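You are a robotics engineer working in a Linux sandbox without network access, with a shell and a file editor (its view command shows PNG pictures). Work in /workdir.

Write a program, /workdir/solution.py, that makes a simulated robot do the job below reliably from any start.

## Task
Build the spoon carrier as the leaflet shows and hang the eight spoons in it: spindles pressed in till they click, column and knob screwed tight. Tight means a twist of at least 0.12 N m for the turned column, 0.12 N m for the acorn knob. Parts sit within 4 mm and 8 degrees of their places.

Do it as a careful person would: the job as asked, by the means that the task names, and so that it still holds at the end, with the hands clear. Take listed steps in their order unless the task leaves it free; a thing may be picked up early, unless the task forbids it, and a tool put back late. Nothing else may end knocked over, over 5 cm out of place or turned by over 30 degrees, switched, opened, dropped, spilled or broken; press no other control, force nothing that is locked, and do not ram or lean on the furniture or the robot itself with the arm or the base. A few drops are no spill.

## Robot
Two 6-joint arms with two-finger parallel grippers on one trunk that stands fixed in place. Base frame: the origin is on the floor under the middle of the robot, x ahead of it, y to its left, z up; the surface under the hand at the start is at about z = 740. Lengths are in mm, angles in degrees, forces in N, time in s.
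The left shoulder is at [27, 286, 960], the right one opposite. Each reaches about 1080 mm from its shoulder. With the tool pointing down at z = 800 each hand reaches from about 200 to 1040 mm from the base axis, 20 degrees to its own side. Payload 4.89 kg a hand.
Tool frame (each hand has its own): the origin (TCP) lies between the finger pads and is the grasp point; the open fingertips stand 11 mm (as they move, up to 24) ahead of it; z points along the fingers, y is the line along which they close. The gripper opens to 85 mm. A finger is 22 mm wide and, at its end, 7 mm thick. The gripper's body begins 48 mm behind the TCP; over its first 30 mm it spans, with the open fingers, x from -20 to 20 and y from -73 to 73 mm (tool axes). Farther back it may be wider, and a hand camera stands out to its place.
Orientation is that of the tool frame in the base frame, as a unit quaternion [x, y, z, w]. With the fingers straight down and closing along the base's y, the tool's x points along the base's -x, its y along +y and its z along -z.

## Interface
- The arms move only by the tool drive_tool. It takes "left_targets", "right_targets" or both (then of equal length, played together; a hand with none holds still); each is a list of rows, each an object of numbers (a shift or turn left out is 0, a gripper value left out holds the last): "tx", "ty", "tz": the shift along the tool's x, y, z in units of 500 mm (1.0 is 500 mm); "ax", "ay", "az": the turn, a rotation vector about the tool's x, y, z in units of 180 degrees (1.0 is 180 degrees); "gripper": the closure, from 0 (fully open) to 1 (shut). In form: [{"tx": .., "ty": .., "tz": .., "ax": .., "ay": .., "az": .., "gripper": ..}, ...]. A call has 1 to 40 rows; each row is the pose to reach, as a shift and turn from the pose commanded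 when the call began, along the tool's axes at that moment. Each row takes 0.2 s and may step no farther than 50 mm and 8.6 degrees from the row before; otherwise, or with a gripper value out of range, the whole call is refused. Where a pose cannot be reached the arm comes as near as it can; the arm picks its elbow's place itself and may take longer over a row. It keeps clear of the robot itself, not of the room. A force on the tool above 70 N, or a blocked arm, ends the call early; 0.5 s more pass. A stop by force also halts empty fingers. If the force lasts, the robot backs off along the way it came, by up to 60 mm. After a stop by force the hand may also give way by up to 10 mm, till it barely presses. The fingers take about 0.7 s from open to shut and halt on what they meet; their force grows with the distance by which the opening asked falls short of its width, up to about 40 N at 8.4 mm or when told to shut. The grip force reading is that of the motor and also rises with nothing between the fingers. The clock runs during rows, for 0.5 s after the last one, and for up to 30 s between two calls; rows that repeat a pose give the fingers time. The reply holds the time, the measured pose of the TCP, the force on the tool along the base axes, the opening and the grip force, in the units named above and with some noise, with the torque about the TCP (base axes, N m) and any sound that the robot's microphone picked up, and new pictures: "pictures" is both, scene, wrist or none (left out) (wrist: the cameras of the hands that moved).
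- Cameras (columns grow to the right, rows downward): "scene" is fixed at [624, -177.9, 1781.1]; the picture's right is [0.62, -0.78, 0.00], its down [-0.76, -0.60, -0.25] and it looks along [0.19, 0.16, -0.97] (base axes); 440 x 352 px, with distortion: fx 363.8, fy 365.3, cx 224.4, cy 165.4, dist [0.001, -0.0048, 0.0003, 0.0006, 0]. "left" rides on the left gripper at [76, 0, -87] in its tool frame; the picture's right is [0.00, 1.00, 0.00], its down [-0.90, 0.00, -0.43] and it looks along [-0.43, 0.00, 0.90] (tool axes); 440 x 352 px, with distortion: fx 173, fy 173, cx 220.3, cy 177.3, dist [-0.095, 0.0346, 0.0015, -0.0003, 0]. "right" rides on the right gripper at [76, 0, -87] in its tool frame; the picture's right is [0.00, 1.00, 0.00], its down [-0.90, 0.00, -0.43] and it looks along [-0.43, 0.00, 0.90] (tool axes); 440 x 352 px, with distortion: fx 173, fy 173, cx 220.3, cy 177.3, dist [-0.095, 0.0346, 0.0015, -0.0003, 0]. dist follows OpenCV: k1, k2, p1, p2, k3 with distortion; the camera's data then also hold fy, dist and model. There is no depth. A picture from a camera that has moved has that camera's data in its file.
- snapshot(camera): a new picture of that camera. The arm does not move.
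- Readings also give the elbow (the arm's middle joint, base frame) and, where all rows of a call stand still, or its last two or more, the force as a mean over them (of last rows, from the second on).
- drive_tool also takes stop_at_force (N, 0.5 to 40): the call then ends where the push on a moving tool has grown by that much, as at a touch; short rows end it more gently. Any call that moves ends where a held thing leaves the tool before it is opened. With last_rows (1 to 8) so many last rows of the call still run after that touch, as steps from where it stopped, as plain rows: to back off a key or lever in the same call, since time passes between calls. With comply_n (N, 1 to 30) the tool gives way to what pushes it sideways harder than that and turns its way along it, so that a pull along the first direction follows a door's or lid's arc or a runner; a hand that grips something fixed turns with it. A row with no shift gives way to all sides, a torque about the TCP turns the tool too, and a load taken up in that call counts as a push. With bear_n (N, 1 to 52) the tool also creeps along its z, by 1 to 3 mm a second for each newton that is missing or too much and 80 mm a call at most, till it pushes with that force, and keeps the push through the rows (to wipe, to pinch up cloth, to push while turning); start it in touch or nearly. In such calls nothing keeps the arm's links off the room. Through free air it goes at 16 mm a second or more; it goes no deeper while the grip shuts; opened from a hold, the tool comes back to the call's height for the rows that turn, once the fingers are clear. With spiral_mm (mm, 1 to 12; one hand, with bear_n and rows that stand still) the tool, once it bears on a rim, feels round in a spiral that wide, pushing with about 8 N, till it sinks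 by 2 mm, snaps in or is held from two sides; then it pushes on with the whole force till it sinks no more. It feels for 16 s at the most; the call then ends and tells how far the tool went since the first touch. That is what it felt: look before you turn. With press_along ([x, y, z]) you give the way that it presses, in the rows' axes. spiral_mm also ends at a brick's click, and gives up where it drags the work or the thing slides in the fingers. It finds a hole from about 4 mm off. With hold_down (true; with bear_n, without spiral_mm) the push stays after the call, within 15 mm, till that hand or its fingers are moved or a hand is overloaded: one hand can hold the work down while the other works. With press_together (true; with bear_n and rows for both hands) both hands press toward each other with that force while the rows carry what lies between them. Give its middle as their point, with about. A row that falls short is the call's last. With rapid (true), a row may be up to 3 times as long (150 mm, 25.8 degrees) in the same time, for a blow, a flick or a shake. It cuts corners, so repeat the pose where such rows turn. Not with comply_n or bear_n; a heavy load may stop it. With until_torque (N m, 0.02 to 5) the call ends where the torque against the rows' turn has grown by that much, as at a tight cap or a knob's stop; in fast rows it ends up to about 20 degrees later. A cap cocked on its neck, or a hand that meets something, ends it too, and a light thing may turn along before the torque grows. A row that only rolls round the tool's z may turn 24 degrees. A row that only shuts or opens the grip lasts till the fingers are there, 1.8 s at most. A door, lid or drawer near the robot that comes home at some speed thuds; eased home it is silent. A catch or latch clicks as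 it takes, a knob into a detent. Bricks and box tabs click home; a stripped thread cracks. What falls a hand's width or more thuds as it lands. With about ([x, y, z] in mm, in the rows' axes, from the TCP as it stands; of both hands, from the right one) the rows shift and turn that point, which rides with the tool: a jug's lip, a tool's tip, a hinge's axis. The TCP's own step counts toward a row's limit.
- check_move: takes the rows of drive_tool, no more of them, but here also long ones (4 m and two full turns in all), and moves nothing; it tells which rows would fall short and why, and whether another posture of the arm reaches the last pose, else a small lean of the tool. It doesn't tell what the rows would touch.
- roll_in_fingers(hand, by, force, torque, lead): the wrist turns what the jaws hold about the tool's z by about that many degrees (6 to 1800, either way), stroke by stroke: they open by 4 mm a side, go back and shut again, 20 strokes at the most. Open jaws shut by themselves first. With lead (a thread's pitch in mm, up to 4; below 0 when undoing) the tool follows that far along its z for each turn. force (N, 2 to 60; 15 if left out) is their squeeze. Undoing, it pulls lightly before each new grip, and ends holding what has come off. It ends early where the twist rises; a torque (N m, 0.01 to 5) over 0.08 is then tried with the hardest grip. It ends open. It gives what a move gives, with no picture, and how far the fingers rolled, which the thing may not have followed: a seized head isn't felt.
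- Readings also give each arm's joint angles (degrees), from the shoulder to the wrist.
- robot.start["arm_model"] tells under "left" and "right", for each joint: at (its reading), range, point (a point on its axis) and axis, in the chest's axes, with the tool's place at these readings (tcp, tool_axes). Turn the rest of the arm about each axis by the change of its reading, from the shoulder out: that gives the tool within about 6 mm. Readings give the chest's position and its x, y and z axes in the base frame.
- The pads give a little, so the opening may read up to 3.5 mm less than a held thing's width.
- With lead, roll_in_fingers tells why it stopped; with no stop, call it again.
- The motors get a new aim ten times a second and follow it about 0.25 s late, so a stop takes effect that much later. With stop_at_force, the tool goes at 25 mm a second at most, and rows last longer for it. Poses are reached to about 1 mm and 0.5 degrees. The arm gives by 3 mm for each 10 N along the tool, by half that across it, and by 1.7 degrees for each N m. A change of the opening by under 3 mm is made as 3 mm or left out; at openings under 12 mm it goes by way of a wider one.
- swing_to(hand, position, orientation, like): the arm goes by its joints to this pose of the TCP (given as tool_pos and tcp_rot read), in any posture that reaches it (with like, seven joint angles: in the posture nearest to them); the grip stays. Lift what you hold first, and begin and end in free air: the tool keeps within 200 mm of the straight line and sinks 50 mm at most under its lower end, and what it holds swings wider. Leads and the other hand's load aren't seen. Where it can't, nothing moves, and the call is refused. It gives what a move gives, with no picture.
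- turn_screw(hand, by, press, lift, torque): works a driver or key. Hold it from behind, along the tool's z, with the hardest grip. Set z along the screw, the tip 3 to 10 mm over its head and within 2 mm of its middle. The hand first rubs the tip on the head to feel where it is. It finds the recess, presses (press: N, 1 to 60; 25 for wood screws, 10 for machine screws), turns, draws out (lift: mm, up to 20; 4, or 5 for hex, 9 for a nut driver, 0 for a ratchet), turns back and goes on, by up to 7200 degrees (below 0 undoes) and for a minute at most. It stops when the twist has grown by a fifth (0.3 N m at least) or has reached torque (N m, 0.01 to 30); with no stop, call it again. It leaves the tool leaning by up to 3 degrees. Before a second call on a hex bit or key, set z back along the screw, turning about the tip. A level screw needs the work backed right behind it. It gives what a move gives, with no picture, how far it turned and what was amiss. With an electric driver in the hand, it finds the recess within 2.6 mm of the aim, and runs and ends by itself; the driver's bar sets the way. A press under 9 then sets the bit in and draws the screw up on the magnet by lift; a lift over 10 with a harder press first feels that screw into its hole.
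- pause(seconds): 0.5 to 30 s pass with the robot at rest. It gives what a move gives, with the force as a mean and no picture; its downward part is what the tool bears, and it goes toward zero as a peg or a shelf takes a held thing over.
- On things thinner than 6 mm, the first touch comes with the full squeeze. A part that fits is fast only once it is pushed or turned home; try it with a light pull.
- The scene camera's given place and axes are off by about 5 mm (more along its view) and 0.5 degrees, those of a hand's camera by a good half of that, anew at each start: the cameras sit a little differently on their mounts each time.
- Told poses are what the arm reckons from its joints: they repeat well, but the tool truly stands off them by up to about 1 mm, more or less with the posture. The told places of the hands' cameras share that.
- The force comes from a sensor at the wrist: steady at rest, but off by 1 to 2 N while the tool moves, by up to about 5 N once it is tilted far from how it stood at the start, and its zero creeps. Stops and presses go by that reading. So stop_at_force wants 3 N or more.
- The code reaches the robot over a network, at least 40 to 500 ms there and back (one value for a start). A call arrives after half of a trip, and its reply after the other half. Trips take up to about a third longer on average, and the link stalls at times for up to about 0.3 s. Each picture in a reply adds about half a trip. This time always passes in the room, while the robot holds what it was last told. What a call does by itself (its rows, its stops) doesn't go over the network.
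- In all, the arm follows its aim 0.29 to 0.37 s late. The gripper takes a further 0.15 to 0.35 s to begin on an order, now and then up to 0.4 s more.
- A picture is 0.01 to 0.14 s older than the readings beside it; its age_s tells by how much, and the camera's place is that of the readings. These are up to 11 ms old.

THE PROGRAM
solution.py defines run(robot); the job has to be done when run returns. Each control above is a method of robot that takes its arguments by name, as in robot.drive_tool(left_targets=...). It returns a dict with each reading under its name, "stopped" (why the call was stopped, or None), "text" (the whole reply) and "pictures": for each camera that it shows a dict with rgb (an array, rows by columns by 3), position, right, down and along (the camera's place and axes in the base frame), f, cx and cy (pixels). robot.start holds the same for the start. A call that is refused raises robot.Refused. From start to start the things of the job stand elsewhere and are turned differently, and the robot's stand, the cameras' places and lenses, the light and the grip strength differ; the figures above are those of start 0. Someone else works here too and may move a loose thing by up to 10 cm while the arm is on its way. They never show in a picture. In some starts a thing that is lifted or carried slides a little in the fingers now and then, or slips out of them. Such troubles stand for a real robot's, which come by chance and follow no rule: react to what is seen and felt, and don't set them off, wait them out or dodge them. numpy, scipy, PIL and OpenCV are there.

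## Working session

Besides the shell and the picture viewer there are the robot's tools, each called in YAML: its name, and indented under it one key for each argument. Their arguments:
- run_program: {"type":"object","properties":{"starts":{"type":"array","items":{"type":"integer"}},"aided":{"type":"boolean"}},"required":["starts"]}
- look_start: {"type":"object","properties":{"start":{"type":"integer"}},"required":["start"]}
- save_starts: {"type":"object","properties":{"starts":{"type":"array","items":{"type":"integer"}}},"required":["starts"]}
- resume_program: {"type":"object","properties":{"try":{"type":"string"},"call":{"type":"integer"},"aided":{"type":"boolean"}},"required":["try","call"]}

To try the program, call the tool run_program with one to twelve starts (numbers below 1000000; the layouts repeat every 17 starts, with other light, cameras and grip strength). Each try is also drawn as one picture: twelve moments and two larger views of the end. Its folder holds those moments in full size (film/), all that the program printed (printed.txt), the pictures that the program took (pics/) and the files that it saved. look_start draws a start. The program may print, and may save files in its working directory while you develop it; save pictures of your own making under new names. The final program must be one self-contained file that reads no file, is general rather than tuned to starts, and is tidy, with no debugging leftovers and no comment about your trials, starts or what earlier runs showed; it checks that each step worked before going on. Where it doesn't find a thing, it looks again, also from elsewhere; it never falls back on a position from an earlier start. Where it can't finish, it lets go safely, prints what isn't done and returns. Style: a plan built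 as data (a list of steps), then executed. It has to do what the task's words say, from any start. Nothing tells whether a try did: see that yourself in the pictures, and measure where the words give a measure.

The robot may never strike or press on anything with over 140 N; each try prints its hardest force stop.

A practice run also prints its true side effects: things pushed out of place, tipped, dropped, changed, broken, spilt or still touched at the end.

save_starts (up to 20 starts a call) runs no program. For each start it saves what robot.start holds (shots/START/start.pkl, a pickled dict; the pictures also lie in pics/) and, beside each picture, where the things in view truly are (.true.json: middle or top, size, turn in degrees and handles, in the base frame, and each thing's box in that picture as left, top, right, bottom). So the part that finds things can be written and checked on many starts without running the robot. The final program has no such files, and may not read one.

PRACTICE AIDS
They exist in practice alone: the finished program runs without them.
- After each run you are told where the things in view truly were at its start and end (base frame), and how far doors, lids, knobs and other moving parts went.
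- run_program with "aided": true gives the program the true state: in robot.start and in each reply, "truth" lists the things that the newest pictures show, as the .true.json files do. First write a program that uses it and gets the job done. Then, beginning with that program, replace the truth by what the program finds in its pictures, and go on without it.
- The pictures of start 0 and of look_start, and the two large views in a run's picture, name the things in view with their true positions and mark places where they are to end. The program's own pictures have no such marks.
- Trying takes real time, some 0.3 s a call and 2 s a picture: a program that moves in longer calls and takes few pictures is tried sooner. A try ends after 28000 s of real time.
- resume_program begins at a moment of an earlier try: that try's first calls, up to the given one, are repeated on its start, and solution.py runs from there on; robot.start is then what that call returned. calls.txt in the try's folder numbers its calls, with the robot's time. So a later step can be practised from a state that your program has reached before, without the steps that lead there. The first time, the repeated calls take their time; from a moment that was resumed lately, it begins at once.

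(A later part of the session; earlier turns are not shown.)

run_program:
  starts: [218,219,220,221,222,223,224,225,226,227,228,229]

```text
start 218: the program ran to its end; ended at 1581 s after 601 calls; force stops 0; side effects: none; picture: runs/072_start218/film.png
truly, at the start (base frame, mm): round foot middle [998.0, -7.0, 766.0], turned -94.0 degrees; slotted wheel middle [721.0, 444.0, 751.0], turned -132.0 degrees; small wheel middle [737.0, 215.0, 751.0], turned -1.0 degrees; boxwood spoon middle [687.0, -101.0, 829.0], turned -57.0 degrees; boxwood spoon middle [717.0, -149.0, 829.0], turned -57.0 degrees; boxwood spoon middle [747.0, -196.0, 829.0], turned -57.0 degrees; boxwood spoon middle [777.0, -243.0, 829.0], turned -57.0 degrees; boxwood spoon middle [734.0, -71.0, 829.0], turned -57.0 degrees; boxwood spoon middle [764.0, -118.0, 829.0], turned -57.0 degrees; boxwood spoon middle [794.0, -166.0, 829.0], turned -57.0 degrees; boxwood spoon middle [824.0, -213.0, 829.0], turned -57.0 degrees; turned column middle [859.0, 143.0, 755.0], turned -155.0 degrees; acorn knob middle [730.0, 101.0, 753.0], turned -153.0 degrees; turned spindle middle [879.0, 341.0, 781.0], turned -89.0 degrees; turned spindle middle [879.0, 303.0, 781.0], turned -89.0 degrees; turned spindle middle [880.0, 265.0, 781.0], turned -89.0 degrees
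truly, at the end (base frame, mm): round foot middle [683.0, 87.0, 766.0], turned -129.0 degrees; slotted wheel middle [683.0, 88.0, 865.0], turned -33.0 degrees; small wheel middle [683.0, 88.0, 927.0], turned 147.0 degrees; boxwood spoon middle [721.0, 146.0, 843.0], turned 148.0 degrees; boxwood spoon middle [624.0, 126.0, 844.0], turned -123.0 degrees; boxwood spoon middle [698.0, 19.0, 844.0], turned 12.0 degrees; boxwood spoon middle [742.0, 49.0, 844.0], turned 57.0 degrees; boxwood spoon middle [753.0, 102.0, 843.0], turned 102.0 degrees; boxwood spoon middle [670.0, 155.0, 843.0], turned -168.0 degrees; boxwood spoon middle [614.0, 75.0, 844.0], turned -77.0 degrees; boxwood spoon middle [645.0, 30.0, 844.0], turned -32.0 degrees; turned column middle [683.0, 87.0, 865.0], turned -51.0 degrees; acorn knob middle [683.0, 87.0, 958.0], turned 49.0 degrees; turned spindle middle [717.0, 111.0, 890.0], turned -139.0 degrees; turned spindle middle [649.0, 65.0, 890.0], turned 27.0 degrees; turned spindle middle [676.0, 47.0, 890.0], turned 88.0 degrees
While trying to press in spindle 5: the spindle slipped out of the fingers.
While trying to hang spoon 8: the spoon slipped out of the fingers.
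The carrier is built and the eight spoons hang in it.

start 219: the program ran to its end; ended at 1291 s after 507 calls; force stops 0; side effects: none; picture: runs/072_start219/film.png
truly, at the start (base frame, mm): round foot middle [904.0, 106.0, 766.0], turned 3.0 degrees; slotted wheel middle [708.0, 500.0, 751.0], turned -173.0 degrees; small wheel middle [700.0, 116.0, 751.0], turned -159.0 degrees; boxwood spoon middle [880.0, -47.0, 829.0], turned -107.0 degrees; boxwood spoon middle [864.0, -101.0, 829.0], turned -107.0 degrees; boxwood spoon middle [848.0, -154.0, 829.0], turned -107.0 degrees; boxwood spoon middle [831.0, -208.0, 829.0], turned -107.0 degrees; boxwood spoon middle [934.0, -63.0, 829.0], turned -107.0 degrees; boxwood spoon middle [917.0, -117.0, 829.0], turned -107.0 degrees; boxwood spoon middle [901.0, -171.0, 829.0], turned -107.0 degrees; boxwood spoon middle [885.0, -224.0, 829.0], turned -107.0 degrees; turned column middle [706.0, 381.0, 756.0], turned -158.0 degrees; acorn knob middle [797.0, -336.0, 753.0], turned -58.0 degrees; turned spindle middle [868.0, 398.0, 781.0], turned -103.0 degrees; turned spindle middle [859.0, 361.0, 781.0], turned -103.0 degrees; turned spindle middle [851.0, 324.0, 781.0], turned -103.0 degrees
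truly, at the end (base frame, mm): round foot middle [690.0, -19.0, 766.0], turned 78.0 degrees; slotted wheel middle [689.0, -19.0, 865.0], turned -52.0 degrees; small wheel middle [689.0, -19.0, 927.0], turned -52.0 degrees; boxwood spoon middle [620.0, -10.0, 843.0], turned -96.0 degrees; boxwood spoon middle [635.0, -61.0, 843.0], turned -52.0 degrees; boxwood spoon middle [680.0, -87.0, 843.0], turned -7.0 degrees; boxwood spoon middle [698.0, 50.0, 843.0], turned 173.0 degrees; boxwood spoon middle [731.0, -73.0, 843.0], turned 39.0 degrees; boxwood spoon middle [757.0, -28.0, 844.0], turned 83.0 degrees; boxwood spoon middle [744.0, 24.0, 843.0], turned 130.0 degrees; boxwood spoon middle [646.0, 36.0, 843.0], turned -142.0 degrees; turned column middle [690.0, -19.0, 865.0], turned -106.0 degrees; acorn knob middle [690.0, -19.0, 958.0], turned -104.0 degrees; turned spindle middle [728.0, -7.0, 890.0], turned -157.0 degrees; turned spindle middle [700.0, -58.0, 890.0], turned -67.0 degrees; turned spindle middle [669.0, -54.0, 890.0], turned -125.0 degrees
The carrier is built and the eight spoons hang in it.

start 220: the program ran to its end; ended at 1763 s after 611 calls; force stops 0; side effects: none; picture: runs/072_start220/film.png
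truly, at the start (base frame, mm): round foot middle [715.0, -196.0, 766.0], turned -84.0 degrees; slotted wheel middle [706.0, 359.0, 751.0], turned -103.0 degrees; small wheel middle [680.0, 125.0, 751.0], turned 21.0 degrees; boxwood spoon middle [828.0, -233.0, 829.0], turned -90.0 degrees; boxwood spoon middle [828.0, -289.0, 829.0], turned -90.0 degrees; boxwood spoon middle [828.0, -345.0, 829.0], turned -90.0 degrees; boxwood spoon middle [828.0, -401.0, 829.0], turned -90.0 degrees; boxwood spoon middle [884.0, -233.0, 829.0], turned -90.0 degrees; boxwood spoon middle [884.0, -289.0, 829.0], turned -90.0 degrees; boxwood spoon middle [884.0, -345.0, 829.0], turned -90.0 degrees; boxwood spoon middle [884.0, -401.0, 829.0], turned -90.0 degrees; turned column middle [855.0, 353.0, 771.0], turned 129.0 degrees; acorn knob middle [871.0, -120.0, 753.0], turned -69.0 degrees; turned spindle middle [888.0, 301.0, 781.0], turned -81.0 degrees; turned spindle middle [894.0, 264.0, 781.0], turned -81.0 degrees; turned spindle middle [900.0, 226.0, 781.0], turned -81.0 degrees
truly, at the end (base frame, mm): round foot middle [694.0, -18.0, 766.0], turned 5.0 degrees; slotted wheel middle [694.0, -19.0, 865.0], turned 44.0 degrees; small wheel middle [694.0, -19.0, 927.0], turned 89.0 degrees; boxwood spoon middle [696.0, 50.0, 843.0], turned -179.0 degrees; boxwood spoon middle [647.0, 31.0, 843.0], turned -136.0 degrees; boxwood spoon middle [692.0, -88.0, 843.0], turned -1.0 degrees; boxwood spoon middle [623.0, -17.0, 843.0], turned -90.0 degrees; boxwood spoon middle [644.0, -66.0, 843.0], turned -45.0 degrees; boxwood spoon middle [744.0, 29.0, 843.0], turned 133.0 degrees; boxwood spoon middle [765.0, -21.0, 843.0], turned 90.0 degrees; boxwood spoon middle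 [742.0, -71.0, 843.0], turned 46.0 degrees; turned column middle [694.0, -18.0, 865.0], turned 164.0 degrees; acorn knob middle [694.0, -18.0, 958.0], turned -43.0 degrees; turned spindle middle [656.0, -2.0, 890.0], turned -59.0 degrees; turned spindle middle [732.0, -35.0, 890.0], turned 73.0 degrees; turned spindle middle [732.0, -4.0, 890.0], turned -61.0 degrees
While trying to screw the column tight onto the foot: the column slipped out of the fingers.
While trying to hang spoon 8: the spoon slipped out of the fingers.
The carrier is built and the eight spoons hang in it.

start 221: the program ran to its end; ended at 1458 s after 561 calls; force stops 0; side effects: none; picture: runs/072_start221/film.png
truly, at the start (base frame, mm): round foot middle [889.0, -42.0, 766.0], turned -79.0 degrees; slotted wheel middle [749.0, 339.0, 751.0], turned -71.0 degrees; small wheel middle [715.0, 21.0, 751.0], turned -55.0 degrees; boxwood spoon middle [831.0, -181.0, 829.0], turned -101.0 degrees; boxwood spoon middle [820.0, -236.0, 829.0], turned -101.0 degrees; boxwood spoon middle [809.0, -291.0, 829.0], turned -101.0 degrees; boxwood spoon middle [798.0, -346.0, 829.0], turned -101.0 degrees; boxwood spoon middle [885.0, -192.0, 829.0], turned -101.0 degrees; boxwood spoon middle [875.0, -247.0, 829.0], turned -101.0 degrees; boxwood spoon middle [864.0, -302.0, 829.0], turned -101.0 degrees; boxwood spoon middle [853.0, -357.0, 829.0], turned -101.0 degrees; turned column middle [987.0, 207.0, 755.0], turned 155.0 degrees; acorn knob middle [976.0, -257.0, 753.0], turned -86.0 degrees; turned spindle middle [913.0, 300.0, 781.0], turned -98.0 degrees; turned spindle middle [907.0, 262.0, 781.0], turned -98.0 degrees; turned spindle middle [902.0, 224.0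, 781.0], turned -98.0 degrees
truly, at the end (base frame, mm): round foot middle [697.0, -9.0, 766.0], turned 24.0 degrees; slotted wheel middle [697.0, -8.0, 865.0], turned 39.0 degrees; small wheel middle [697.0, -8.0, 927.0], turned 39.0 degrees; boxwood spoon middle [740.0, -63.0, 844.0], turned 40.0 degrees; boxwood spoon middle [765.0, -16.0, 844.0], turned 84.0 degrees; boxwood spoon middle [628.0, -1.0, 844.0], turned -95.0 degrees; boxwood spoon middle [704.0, 60.0, 844.0], turned 174.0 degrees; boxwood spoon middle [643.0, -52.0, 844.0], turned -51.0 degrees; boxwood spoon middle [691.0, -77.0, 844.0], turned -6.0 degrees; boxwood spoon middle [750.0, 36.0, 844.0], turned 130.0 degrees; boxwood spoon middle [653.0, 45.0, 844.0], turned -141.0 degrees; turned column middle [697.0, -9.0, 865.0], turned -23.0 degrees; acorn knob middle [697.0, -9.0, 958.0], turned -96.0 degrees; turned spindle middle [685.0, 31.0, 890.0], turned 40.0 degrees; turned spindle middle [736.0, 3.0, 890.0], turned -157.0 degrees; turned spindle middle [733.0, -28.0, 890.0], turned -21.0 degrees
While trying to screw the column tight onto the foot: the column slipped out of the fingers.
The carrier is built and the eight spoons hang in it.

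start 222: the program ran to its end; ended at 1351 s after 534 calls; force stops 0; side effects: none; picture: runs/072_start222/film.png
truly, at the start (base frame, mm): round foot middle [844.0, -57.0, 766.0], turned 92.0 degrees; slotted wheel middle [726.0, 386.0, 751.0], turned 88.0 degrees; small wheel middle [694.0, 228.0, 751.0], turned -87.0 degrees; boxwood spoon middle [771.0, -227.0, 829.0], turned -89.0 degrees; boxwood spoon middle [773.0, -283.0, 829.0], turned -89.0 degrees; boxwood spoon middle [774.0, -339.0, 829.0], turned -89.0 degrees; boxwood spoon middle [776.0, -395.0, 829.0], turned -89.0 degrees; boxwood spoon middle [827.0, -226.0, 829.0], turned -89.0 degrees; boxwood spoon middle [829.0, -282.0, 829.0], turned -89.0 degrees; boxwood spoon middle [830.0, -338.0, 829.0], turned -89.0 degrees; boxwood spoon middle [832.0, -394.0, 829.0], turned -89.0 degrees; turned column middle [925.0, 119.0, 755.0], turned -171.0 degrees; acorn knob middle [976.0, -137.0, 753.0], turned 142.0 degrees; turned spindle middle [914.0, 298.0, 781.0], turned -117.0 degrees; turned spindle middle [897.0, 264.0, 781.0], turned -117.0 degrees; turned spindle middle [879.0, 230.0, 781.0], turned -117.0 degrees
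truly, at the end (base frame, mm): round foot middle [692.0, -17.0, 766.0], turned -177.0 degrees; slotted wheel middle [691.0, -16.0, 865.0], turned -132.0 degrees; small wheel middle [691.0, -16.0, 927.0], turned -42.0 degrees; boxwood spoon middle [689.0, 55.0, 844.0], turned -177.0 degrees; boxwood spoon middle [639.0, 31.0, 843.0], turned -131.0 degrees; boxwood spoon middle [694.0, -87.0, 844.0], turned 3.0 degrees; boxwood spoon middle [620.0, -20.0, 843.0], turned -87.0 degrees; boxwood spoon middle [644.0, -69.0, 843.0], turned -42.0 degrees; boxwood spoon middle [739.0, 36.0, 844.0], turned 138.0 degrees; boxwood spoon middle [762.0, -14.0, 844.0], turned 93.0 degrees; boxwood spoon middle [744.0, -65.0, 844.0], turned 48.0 degrees; turned column middle [692.0, -17.0, 865.0], turned 158.0 degrees; acorn knob middle [692.0, -17.0, 958.0], turned -6.0 degrees; turned spindle middle [674.0, 21.0, 890.0], turned 29.0 degrees; turned spindle middle [728.0, 1.0, 890.0], turned -147.0 degrees; turned spindle middle [705.0, 22.0, 890.0], turned -74.0 degrees
While trying to slide the slotted wheel onto the column: the slotted wheel isn't where it was.
The carrier is built and the eight spoons hang in it.

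start 223: the program ran to its end; ended at 1462 s after 506 calls; force stops 0; side effects: none; picture: runs/072_start223/film.png
truly, at the start (base frame, mm): round foot middle [712.0, -194.0, 766.0], turned -174.0 degrees; slotted wheel middle [718.0, 458.0, 751.0], turned -168.0 degrees; small wheel middle [860.0, 64.0, 751.0], turned -31.0 degrees; boxwood spoon middle [843.0, -113.0, 829.0], turned -71.0 degrees; boxwood spoon middle [861.0, -166.0, 829.0], turned -71.0 degrees; boxwood spoon middle [879.0, -219.0, 829.0], turned -71.0 degrees; boxwood spoon middle [897.0, -272.0, 829.0], turned -71.0 degrees; boxwood spoon middle [896.0, -95.0, 829.0], turned -71.0 degrees; boxwood spoon middle [914.0, -148.0, 829.0], turned -71.0 degrees; boxwood spoon middle [932.0, -201.0, 829.0], turned -71.0 degrees; boxwood spoon middle [950.0, -254.0, 829.0], turned -71.0 degrees; turned column middle [643.0, 275.0, 755.0], turned 71.0 degrees; acorn knob middle [737.0, 163.0, 753.0], turned 75.0 degrees; turned spindle middle [862.0, 377.0, 781.0], turned -93.0 degrees; turned spindle middle [860.0, 339.0, 781.0], turned -93.0 degrees; turned spindle middle [858.0, 301.0, 781.0], turned -93.0 degrees
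truly, at the end (base frame, mm): round foot middle [692.0, 30.0, 766.0], turned -70.0 degrees; slotted wheel middle [693.0, 30.0, 865.0], turned -178.0 degrees; small wheel middle [692.0, 30.0, 927.0], turned 92.0 degrees; boxwood spoon middle [642.0, 77.0, 843.0], turned -133.0 degrees; boxwood spoon middle [695.0, -39.0, 843.0], turned 1.0 degrees; boxwood spoon middle [646.0, -20.0, 843.0], turned -43.0 degrees; boxwood spoon middle [623.0, 28.0, 843.0], turned -87.0 degrees; boxwood spoon middle [690.0, 99.0, 843.0], turned -178.0 degrees; boxwood spoon middle [740.0, 80.0, 843.0], turned 137.0 degrees; boxwood spoon middle [743.0, -18.0, 843.0], turned 47.0 degrees; boxwood spoon middle [762.0, 32.0, 843.0], turned 92.0 degrees; turned column middle [692.0, 30.0, 865.0], turned -119.0 degrees; acorn knob middle [692.0, 30.0, 958.0], turned -116.0 degrees; turned spindle middle [730.0, 47.0, 890.0], turned -151.0 degrees; turned spindle middle [710.0, -7.0, 890.0], turned -58.0 degrees; turned spindle middle [678.0, -8.0, 890.0], turned -103.0 degrees
The carrier is built and the eight spoons hang in it.

start 224: the program ran to its end; ended at 1602 s after 642 calls; force stops 0; side effects: none; picture: runs/072_start224/film.png
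truly, at the start (base frame, mm): round foot middle [899.0, -79.0, 766.0], turned -172.0 degrees; slotted wheel middle [720.0, 287.0, 751.0], turned 171.0 degrees; small wheel middle [704.0, 13.0, 751.0], turned -11.0 degrees; boxwood spoon middle [907.0, -222.0, 829.0], turned -101.0 degrees; boxwood spoon middle [896.0, -277.0, 829.0], turned -101.0 degrees; boxwood spoon middle [885.0, -332.0, 829.0], turned -101.0 degrees; boxwood spoon middle [874.0, -387.0, 829.0], turned -101.0 degrees; boxwood spoon middle [962.0, -233.0, 829.0], turned -101.0 degrees; boxwood spoon middle [951.0, -288.0, 829.0], turned -101.0 degrees; boxwood spoon middle [940.0, -343.0, 829.0], turned -101.0 degrees; boxwood spoon middle [928.0, -398.0, 829.0], turned -101.0 degrees; turned column middle [1019.0, 22.0, 755.0], turned -76.0 degrees; acorn knob middle [706.0, -172.0, 753.0], turned -148.0 degrees; turned spindle middle [859.0, 233.0, 781.0], turned -92.0 degrees; turned spindle middle [858.0, 195.0, 781.0], turned -92.0 degrees; turned spindle middle [856.0, 157.0, 781.0], turned -92.0 degrees
truly, at the end (base frame, mm): round foot middle [696.0, -18.0, 766.0], turned -89.0 degrees; slotted wheel middle [696.0, -18.0, 865.0], turned -60.0 degrees; small wheel middle [696.0, -18.0, 927.0], turned 75.0 degrees; boxwood spoon middle [635.0, -54.0, 843.0], turned -59.0 degrees; boxwood spoon middle [678.0, -87.0, 843.0], turned -15.0 degrees; boxwood spoon middle [758.0, 16.0, 843.0], turned 120.0 degrees; boxwood spoon middle [715.0, 50.0, 843.0], turned 166.0 degrees; boxwood spoon middle [764.0, -37.0, 843.0], turned 75.0 degrees; boxwood spoon middle [731.0, -78.0, 843.0], turned 31.0 degrees; boxwood spoon middle [629.0, 0.0, 843.0], turned -104.0 degrees; boxwood spoon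 middle [662.0, 42.0, 843.0], turned -149.0 degrees; turned column middle [696.0, -18.0, 865.0], turned -162.0 degrees; acorn knob middle [696.0, -18.0, 958.0], turned 77.0 degrees; turned spindle middle [691.0, 22.0, 890.0], turned 45.0 degrees; turned spindle middle [729.0, -43.0, 890.0], turned 31.0 degrees; turned spindle middle [672.0, -51.0, 890.0], turned -97.0 degrees
While trying to press in spindle 8: the fingers slid down the spindle before it clicked.
While trying to set the small wheel onto the spindles: the small wheel slipped out of the fingers.
While trying to screw the knob tight: the knob slipped out of the fingers.
The carrier is built and the eight spoons hang in it.

start 225: the program ran to its end; ended at 1418 s after 497 calls; force stops 0; side effects: none; picture: runs/072_start225/film.png
truly, at the start (base frame, mm): round foot middle [697.0, -8.0, 766.0], turned -163.0 degrees; slotted wheel middle [724.0, 386.0, 751.0], turned -108.0 degrees; small wheel middle [674.0, 215.0, 751.0], turned -1.0 degrees; boxwood spoon middle [881.0, 4.0, 829.0], turned -102.0 degrees; boxwood spoon middle [869.0, -51.0, 829.0], turned -102.0 degrees; boxwood spoon middle [857.0, -106.0, 829.0], turned -102.0 degrees; boxwood spoon middle [845.0, -160.0, 829.0], turned -102.0 degrees; boxwood spoon middle [936.0, -8.0, 829.0], turned -102.0 degrees; boxwood spoon middle [924.0, -63.0, 829.0], turned -102.0 degrees; boxwood spoon middle [912.0, -118.0, 829.0], turned -102.0 degrees; boxwood spoon middle [899.0, -172.0, 829.0], turned -102.0 degrees; turned column middle [775.0, 176.0, 755.0], turned 37.0 degrees; acorn knob middle [748.0, -257.0, 753.0], turned 16.0 degrees; turned spindle middle [919.0, 351.0, 781.0], turned -97.0 degrees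; turned spindle middle [914.0, 313.0, 781.0], turned -97.0 degrees; turned spindle middle [909.0, 276.0, 781.0], turned -97.0 degrees
truly, at the end (base frame, mm): round foot middle [693.0, -7.0, 766.0], turned -74.0 degrees; slotted wheel middle [693.0, -7.0, 865.0], turned 6.0 degrees; small wheel middle [693.0, -7.0, 927.0], turned 50.0 degrees; boxwood spoon middle [624.0, -14.0, 843.0], turned -84.0 degrees; boxwood spoon middle [649.0, -60.0, 843.0], turned -41.0 degrees; boxwood spoon middle [698.0, -76.0, 844.0], turned 3.0 degrees; boxwood spoon middle [685.0, 62.0, 843.0], turned -174.0 degrees; boxwood spoon middle [762.0, -1.0, 844.0], turned 94.0 degrees; boxwood spoon middle [746.0, -51.0, 844.0], turned 49.0 degrees; boxwood spoon middle [737.0, 46.0, 843.0], turned 140.0 degrees; boxwood spoon middle [639.0, 37.0, 843.0], turned -132.0 degrees; turned column middle [693.0, -7.0, 865.0], turned -120.0 degrees; acorn knob middle [693.0, -7.0, 958.0], turned 22.0 degrees; turned spindle middle [674.0, 29.0, 890.0], turned 51.0 degrees; turned spindle middle [729.0, 12.0, 890.0], turned -147.0 degrees; turned spindle middle [654.0, 5.0, 890.0], turned -68.0 degrees
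The carrier is built and the eight spoons hang in it.

start 226: the program ran to its end; ended at 1339 s after 519 calls; force stops 0; side effects: none; picture: runs/072_start226/film.png
truly, at the start (base frame, mm): round foot middle [927.0, -17.0, 766.0], turned -26.0 degrees; slotted wheel middle [745.0, 382.0, 751.0], turned -99.0 degrees; small wheel middle [763.0, 3.0, 751.0], turned -169.0 degrees; boxwood spoon middle [742.0, -187.0, 829.0], turned -63.0 degrees; boxwood spoon middle [767.0, -237.0, 829.0], turned -63.0 degrees; boxwood spoon middle [792.0, -287.0, 829.0], turned -63.0 degrees; boxwood spoon middle [817.0, -337.0, 829.0], turned -63.0 degrees; boxwood spoon middle [792.0, -162.0, 829.0], turned -63.0 degrees; boxwood spoon middle [817.0, -212.0, 829.0], turned -63.0 degrees; boxwood spoon middle [842.0, -262.0, 829.0], turned -63.0 degrees; boxwood spoon middle [867.0, -312.0, 829.0], turned -63.0 degrees; turned column middle [912.0, 408.0, 755.0], turned 81.0 degrees; acorn knob middle [724.0, 228.0, 753.0], turned 84.0 degrees; turned spindle middle [873.0, 275.0, 781.0], turned -99.0 degrees; turned spindle middle [867.0, 238.0, 781.0], turned -99.0 degrees; turned spindle middle [861.0, 200.0, 781.0], turned -99.0 degrees
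truly, at the end (base frame, mm): round foot middle [693.0, 14.0, 766.0], turned 80.0 degrees; slotted wheel middle [693.0, 15.0, 865.0], turned -89.0 degrees; small wheel middle [693.0, 15.0, 927.0], turned -44.0 degrees; boxwood spoon middle [692.0, 84.0, 843.0], turned -179.0 degrees; boxwood spoon middle [623.0, 14.0, 843.0], turned -88.0 degrees; boxwood spoon middle [762.0, 16.0, 843.0], turned 91.0 degrees; boxwood spoon middle [743.0, -34.0, 843.0], turned 46.0 degrees; boxwood spoon middle [643.0, 62.0, 843.0], turned -134.0 degrees; boxwood spoon middle [741.0, 64.0, 843.0], turned 138.0 degrees; boxwood spoon middle [693.0, -54.0, 843.0], turned 1.0 degrees; boxwood spoon middle [644.0, -34.0, 843.0], turned -44.0 degrees; turned column middle [693.0, 14.0, 865.0], turned -155.0 degrees; acorn knob middle [693.0, 14.0, 958.0], turned -110.0 degrees; turned spindle middle [730.0, 31.0, 890.0], turned -150.0 degrees; turned spindle middle [709.0, -23.0, 890.0], turned -58.0 degrees; turned spindle middle [678.0, -23.0, 890.0], turned 60.0 degrees
While trying to screw the knob tight: the knob didn't get tight.
The carrier is built and the eight spoons hang in it.

start 227: the program ran to its end; ended at 1391 s after 524 calls; force stops 0; side effects: none; picture: runs/072_start227/film.png
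truly, at the start (base frame, mm): round foot middle [910.0, -124.0, 766.0], turned 107.0 degrees; slotted wheel middle [734.0, 329.0, 751.0], turned 16.0 degrees; small wheel middle [734.0, -14.0, 751.0], turned -142.0 degrees; boxwood spoon middle [895.0, -269.0, 829.0], turned -104.0 degrees; boxwood spoon middle [882.0, -323.0, 829.0], turned -104.0 degrees; boxwood spoon middle [869.0, -378.0, 829.0], turned -104.0 degrees; boxwood spoon middle [856.0, -432.0, 829.0], turned -104.0 degrees; boxwood spoon middle [950.0, -282.0, 829.0], turned -104.0 degrees; boxwood spoon middle [936.0, -336.0, 829.0], turned -104.0 degrees; boxwood spoon middle [923.0, -391.0, 829.0], turned -104.0 degrees; boxwood spoon middle [910.0, -445.0, 829.0], turned -104.0 degrees; turned column middle [1006.0, 6.0, 755.0], turned 50.0 degrees; acorn knob middle [678.0, -404.0, 753.0], turned 133.0 degrees; turned spindle middle [877.0, 190.0, 781.0], turned -89.0 degrees; turned spindle middle [877.0, 152.0, 781.0], turned -89.0 degrees; turned spindle middle [878.0, 114.0, 781.0], turned -89.0 degrees
truly, at the end (base frame, mm): round foot middle [692.0, -18.0, 766.0], turned -165.0 degrees; slotted wheel middle [692.0, -18.0, 865.0], turned -139.0 degrees; small wheel middle [692.0, -18.0, 927.0], turned -94.0 degrees; boxwood spoon middle [738.0, -71.0, 844.0], turned 42.0 degrees; boxwood spoon middle [761.0, -23.0, 844.0], turned 88.0 degrees; boxwood spoon middle [622.0, -12.0, 844.0], turned -93.0 degrees; boxwood spoon middle [646.0, 35.0, 844.0], turned -139.0 degrees; boxwood spoon middle [639.0, -62.0, 844.0], turned -49.0 degrees; boxwood spoon middle [687.0, -86.0, 844.0], turned -4.0 degrees; boxwood spoon middle [746.0, 28.0, 844.0], turned 132.0 degrees; boxwood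 spoon middle [696.0, 51.0, 844.0], turned 176.0 degrees; turned column middle [692.0, -18.0, 865.0], turned -81.0 degrees; acorn knob middle [692.0, -18.0, 958.0], turned 3.0 degrees; turned spindle middle [731.0, -4.0, 890.0], turned -66.0 degrees; turned spindle middle [729.0, -36.0, 890.0], turned 70.0 degrees; turned spindle middle [655.0, 1.0, 890.0], turned -63.0 degrees
The carrier is built and the eight spoons hang in it.

start 228: the program ran to its end; ended at 1265 s after 496 calls; force stops 0; side effects: none; picture: runs/072_start228/film.png
truly, at the start (base frame, mm): round foot middle [848.0, 12.0, 766.0], turned -79.0 degrees; slotted wheel middle [722.0, 309.0, 751.0], turned 178.0 degrees; small wheel middle [698.0, -31.0, 751.0], turned -89.0 degrees; boxwood spoon middle [777.0, -203.0, 829.0], turned -75.0 degrees; boxwood spoon middle [791.0, -258.0, 829.0], turned -75.0 degrees; boxwood spoon middle [806.0, -312.0, 829.0], turned -75.0 degrees; boxwood spoon middle [820.0, -366.0, 829.0], turned -75.0 degrees; boxwood spoon middle [831.0, -189.0, 829.0], turned -75.0 degrees; boxwood spoon middle [846.0, -243.0, 829.0], turned -75.0 degrees; boxwood spoon middle [860.0, -297.0, 829.0], turned -75.0 degrees; boxwood spoon middle [874.0, -352.0, 829.0], turned -75.0 degrees; turned column middle [756.0, 137.0, 755.0], turned -3.0 degrees; acorn knob middle [884.0, -95.0, 753.0], turned 161.0 degrees; turned spindle middle [907.0, 296.0, 781.0], turned -97.0 degrees; turned spindle middle [902.0, 259.0, 781.0], turned -97.0 degrees; turned spindle middle [897.0, 221.0, 781.0], turned -97.0 degrees
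truly, at the end (base frame, mm): round foot middle [692.0, -17.0, 766.0], turned 7.0 degrees; slotted wheel middle [692.0, -17.0, 865.0], turned -53.0 degrees; small wheel middle [692.0, -17.0, 927.0], turned -8.0 degrees; boxwood spoon middle [651.0, 38.0, 844.0], turned -143.0 degrees; boxwood spoon middle [622.0, -6.0, 844.0], turned -97.0 degrees; boxwood spoon middle [761.0, -28.0, 844.0], turned 82.0 degrees; boxwood spoon middle [735.0, -74.0, 844.0], turned 39.0 degrees; boxwood spoon middle [703.0, 51.0, 844.0], turned 172.0 degrees; boxwood spoon middle [750.0, 25.0, 844.0], turned 127.0 degrees; boxwood spoon middle [682.0, -85.0, 844.0], turned -8.0 degrees; boxwood spoon middle [636.0, -58.0, 844.0], turned -53.0 degrees; turned column middle [692.0, -17.0, 865.0], turned -117.0 degrees; acorn knob middle [692.0, -17.0, 958.0], turned -88.0 degrees; turned spindle middle [682.0, 23.0, 890.0], turned 37.0 degrees; turned spindle middle [732.0, -7.0, 890.0], turned -159.0 degrees; turned spindle middle [728.0, -38.0, 890.0], turned -23.0 degrees
The carrier is built and the eight spoons hang in it.

start 229: the program ran to its end; ended at 1604 s after 612 calls; force stops 0; side effects: none; picture: runs/072_start229/film.png
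truly, at the start (base frame, mm): round foot middle [947.0, 19.0, 766.0], turned -78.0 degrees; slotted wheel middle [717.0, 314.0, 751.0], turned 153.0 degrees; small wheel middle [715.0, 41.0, 751.0], turned 37.0 degrees; boxwood spoon middle [776.0, -198.0, 829.0], turned -71.0 degrees; boxwood spoon middle [794.0, -251.0, 829.0], turned -71.0 degrees; boxwood spoon middle [812.0, -304.0, 829.0], turned -71.0 degrees; boxwood spoon middle [830.0, -357.0, 829.0], turned -71.0 degrees; boxwood spoon middle [829.0, -179.0, 829.0], turned -71.0 degrees; boxwood spoon middle [847.0, -232.0, 829.0], turned -71.0 degrees; boxwood spoon middle [865.0, -285.0, 829.0], turned -71.0 degrees; boxwood spoon middle [883.0, -338.0, 829.0], turned -71.0 degrees; turned column middle [1004.0, 239.0, 755.0], turned -24.0 degrees; acorn knob middle [737.0, -75.0, 753.0], turned -42.0 degrees; turned spindle middle [903.0, 264.0, 781.0], turned -94.0 degrees; turned spindle middle [901.0, 227.0, 781.0], turned -94.0 degrees; turned spindle middle [899.0, 189.0, 781.0], turned -94.0 degrees
truly, at the end (base frame, mm): round foot middle [693.0, 54.0, 766.0], turned 144.0 degrees; slotted wheel middle [693.0, 55.0, 865.0], turned -124.0 degrees; small wheel middle [692.0, 54.0, 927.0], turned -169.0 degrees; boxwood spoon middle [652.0, -3.0, 843.0], turned -34.0 degrees; boxwood spoon middle [706.0, -14.0, 843.0], turned 10.0 degrees; boxwood spoon middle [750.0, 15.0, 843.0], turned 54.0 degrees; boxwood spoon middle [733.0, 113.0, 843.0], turned 146.0 degrees; boxwood spoon middle [624.0, 41.0, 843.0], turned -80.0 degrees; boxwood spoon middle [635.0, 93.0, 843.0], turned -125.0 degrees; boxwood spoon middle [760.0, 68.0, 843.0], turned 101.0 degrees; boxwood spoon middle [679.0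, 124.0, 843.0], turned -168.0 degrees; turned column middle [693.0, 54.0, 865.0], turned -176.0 degrees; acorn knob middle [693.0, 54.0, 958.0], turned 37.0 degrees; turned spindle middle [701.0, 95.0, 890.0], turned 86.0 degrees; turned spindle middle [685.0, 14.0, 890.0], turned 26.0 degrees; turned spindle middle [670.0, 89.0, 890.0], turned 40.0 degrees
The carrier is built and the eight spoons hang in it.
```

```bash
cd /workdir; cmp solution.py sol_final_d.py && cmp solution.py runs/072_start229/solution.py && echo "same file"; cat tmp/ends.py; python tmp/ends.py 072; ls -la tmp/ends*.png; grep -h "While\|Not done" runs/072_*/printed.txt | sed 's/.*: //' | sort | uniq -c; grep -n "open(\|pickle\|truth\|import os\|start [0-9]" solution.py; awk 'length>120' solution.py | wc -l
```

```text
same file
import sys, glob
from PIL import Image, ImageDraw
dirs = sorted(glob.glob(f'runs/{sys.argv[1]}_start*'))
W, H = 440, 352
for part in range(0, len(dirs), 6):
    sheet = Image.new('RGB', (W * 4, H * 3))
    for k, d in enumerate(dirs[part:part + 6]):
        fs = sorted(glob.glob(d + '/film/*.png'))
        for j, f in enumerate((fs[0], fs[-1])):
            im = Image.open(f).convert('RGB').resize((W, H))
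            ImageDraw.Draw(im).text((4, 4), d.split('_')[1] + ' ' + f.split('/')[-1], fill=(255, 0, 0))
            sheet.paste(im, (W * (2 * (k % 2) + j), H * (k // 2)))
    sheet.save(f'tmp/ends{part // 6}.png')
-rw-r--r-- 1 agent agent 2081597 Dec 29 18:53 tmp/ends0.png
-rw-r--r-- 1 agent agent 2098542 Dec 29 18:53 tmp/ends1.png
      2 the column slipped out of the fingers.
      1 the fingers slid down the spindle before it clicked.
      1 the knob didn't get tight.
      1 the knob slipped out of the fingers.
      1 the slotted wheel isn't where it was.
      1 the small wheel slipped out of the fingers.
      1 the spindle slipped out of the fingers.
      2 the spoon slipped out of the fingers.
1810:def lower_and_open(cell):
0
```

View /workdir/tmp/ends0.png

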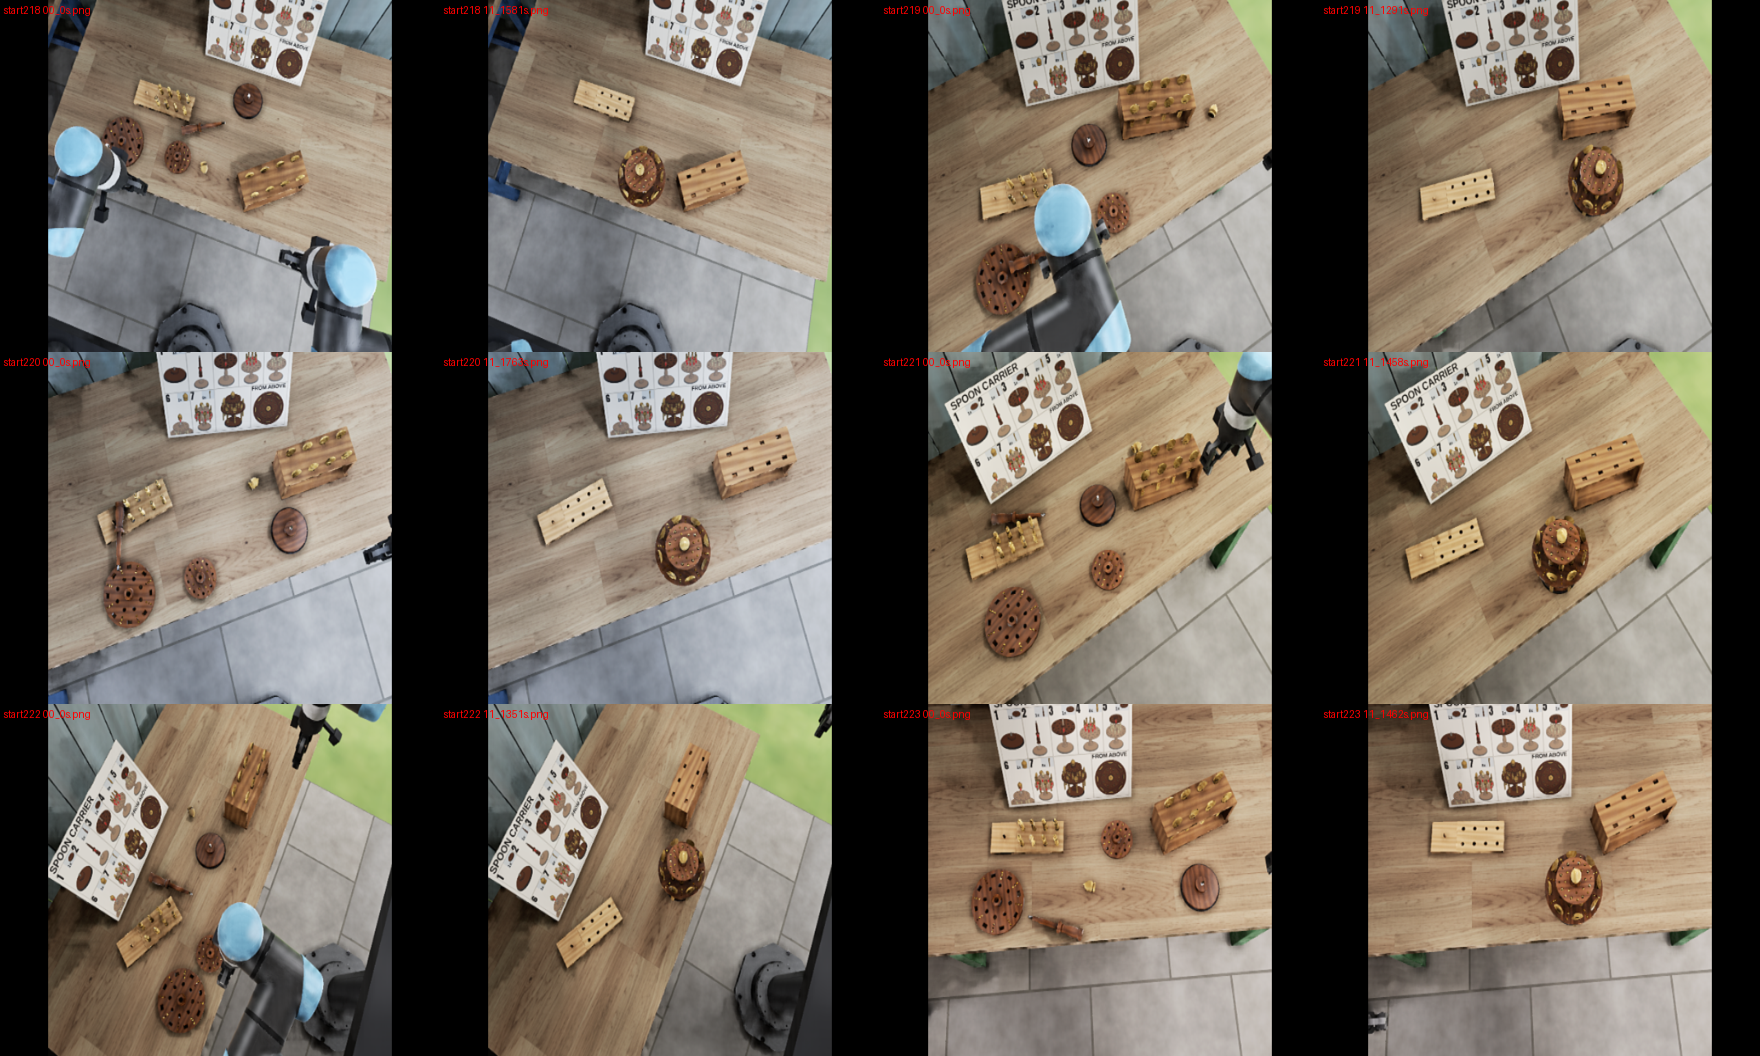

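View /workdir/tmp/ends1.png

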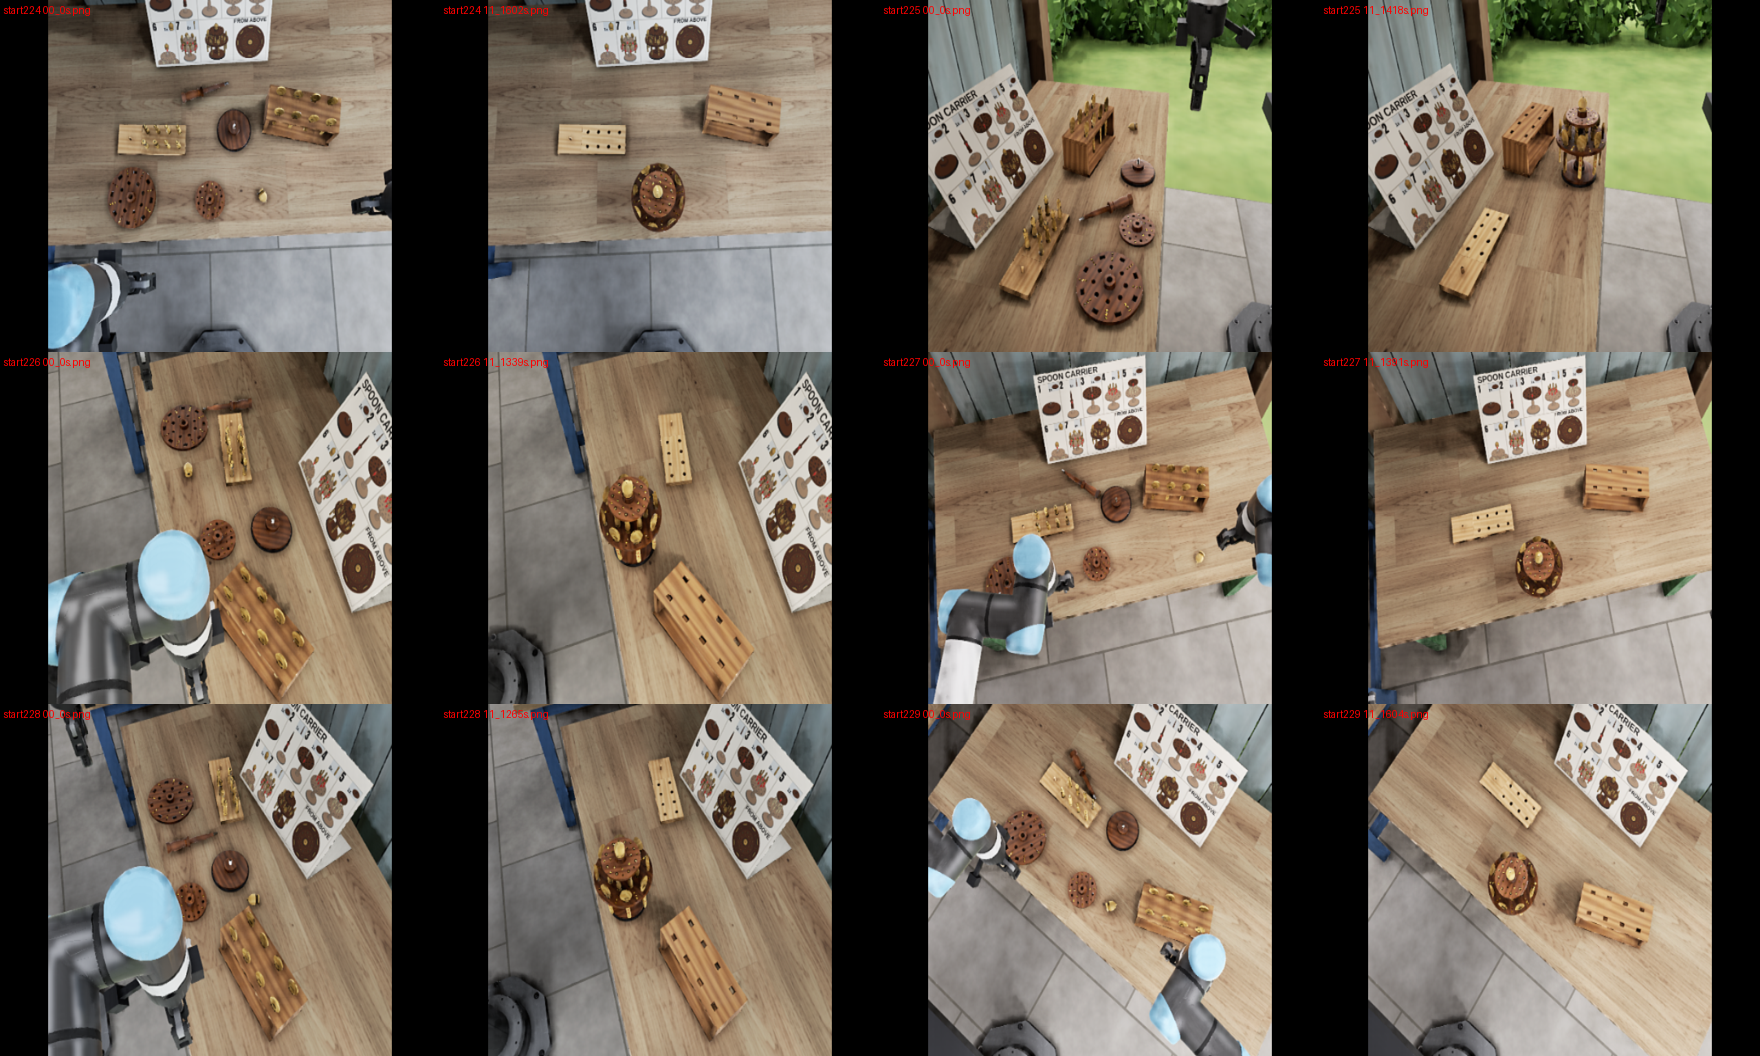

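View /workdir/runs/072_start224/film.png

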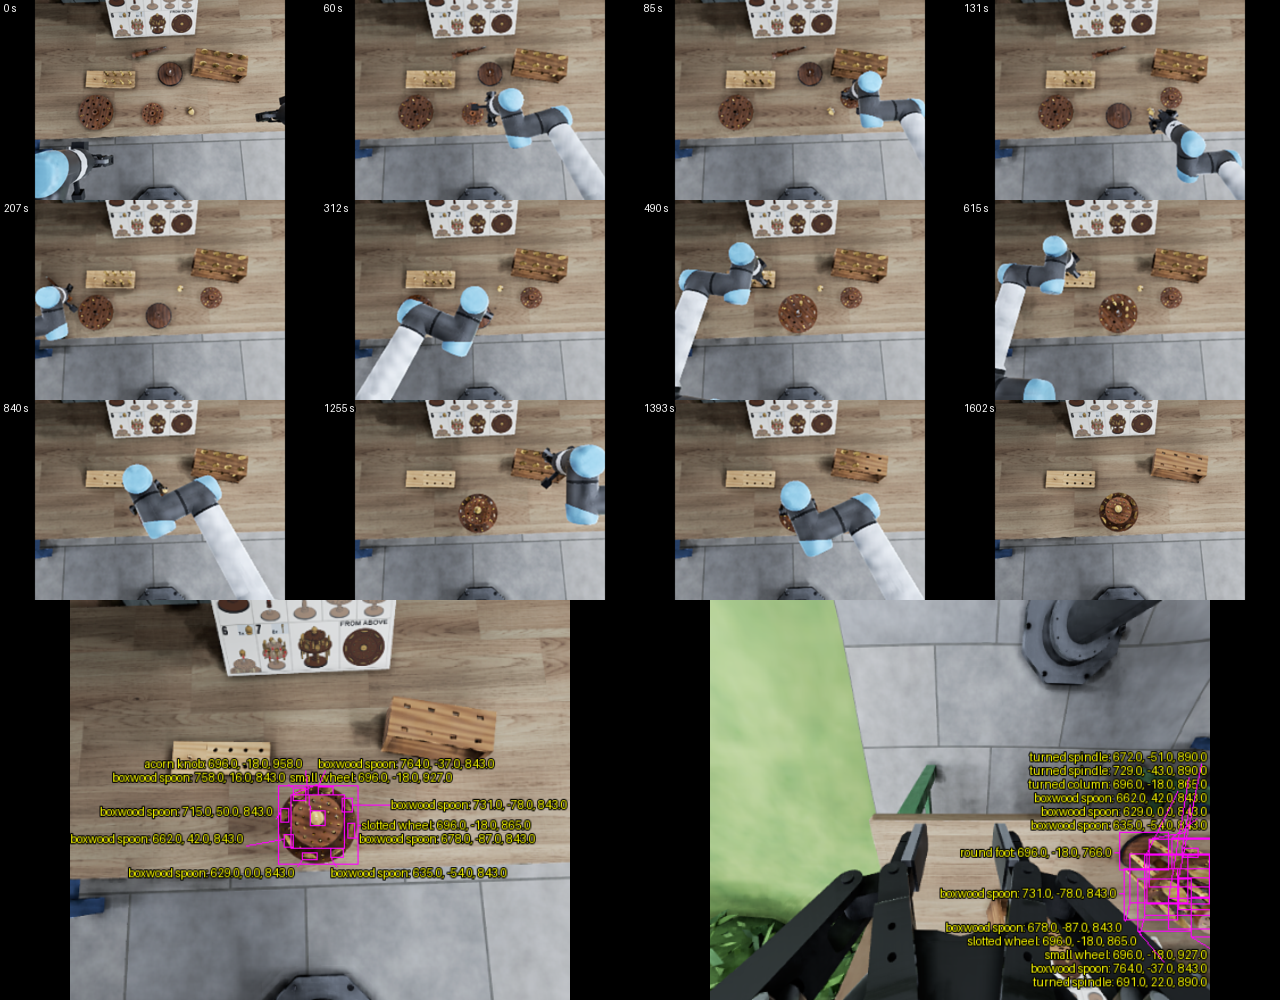

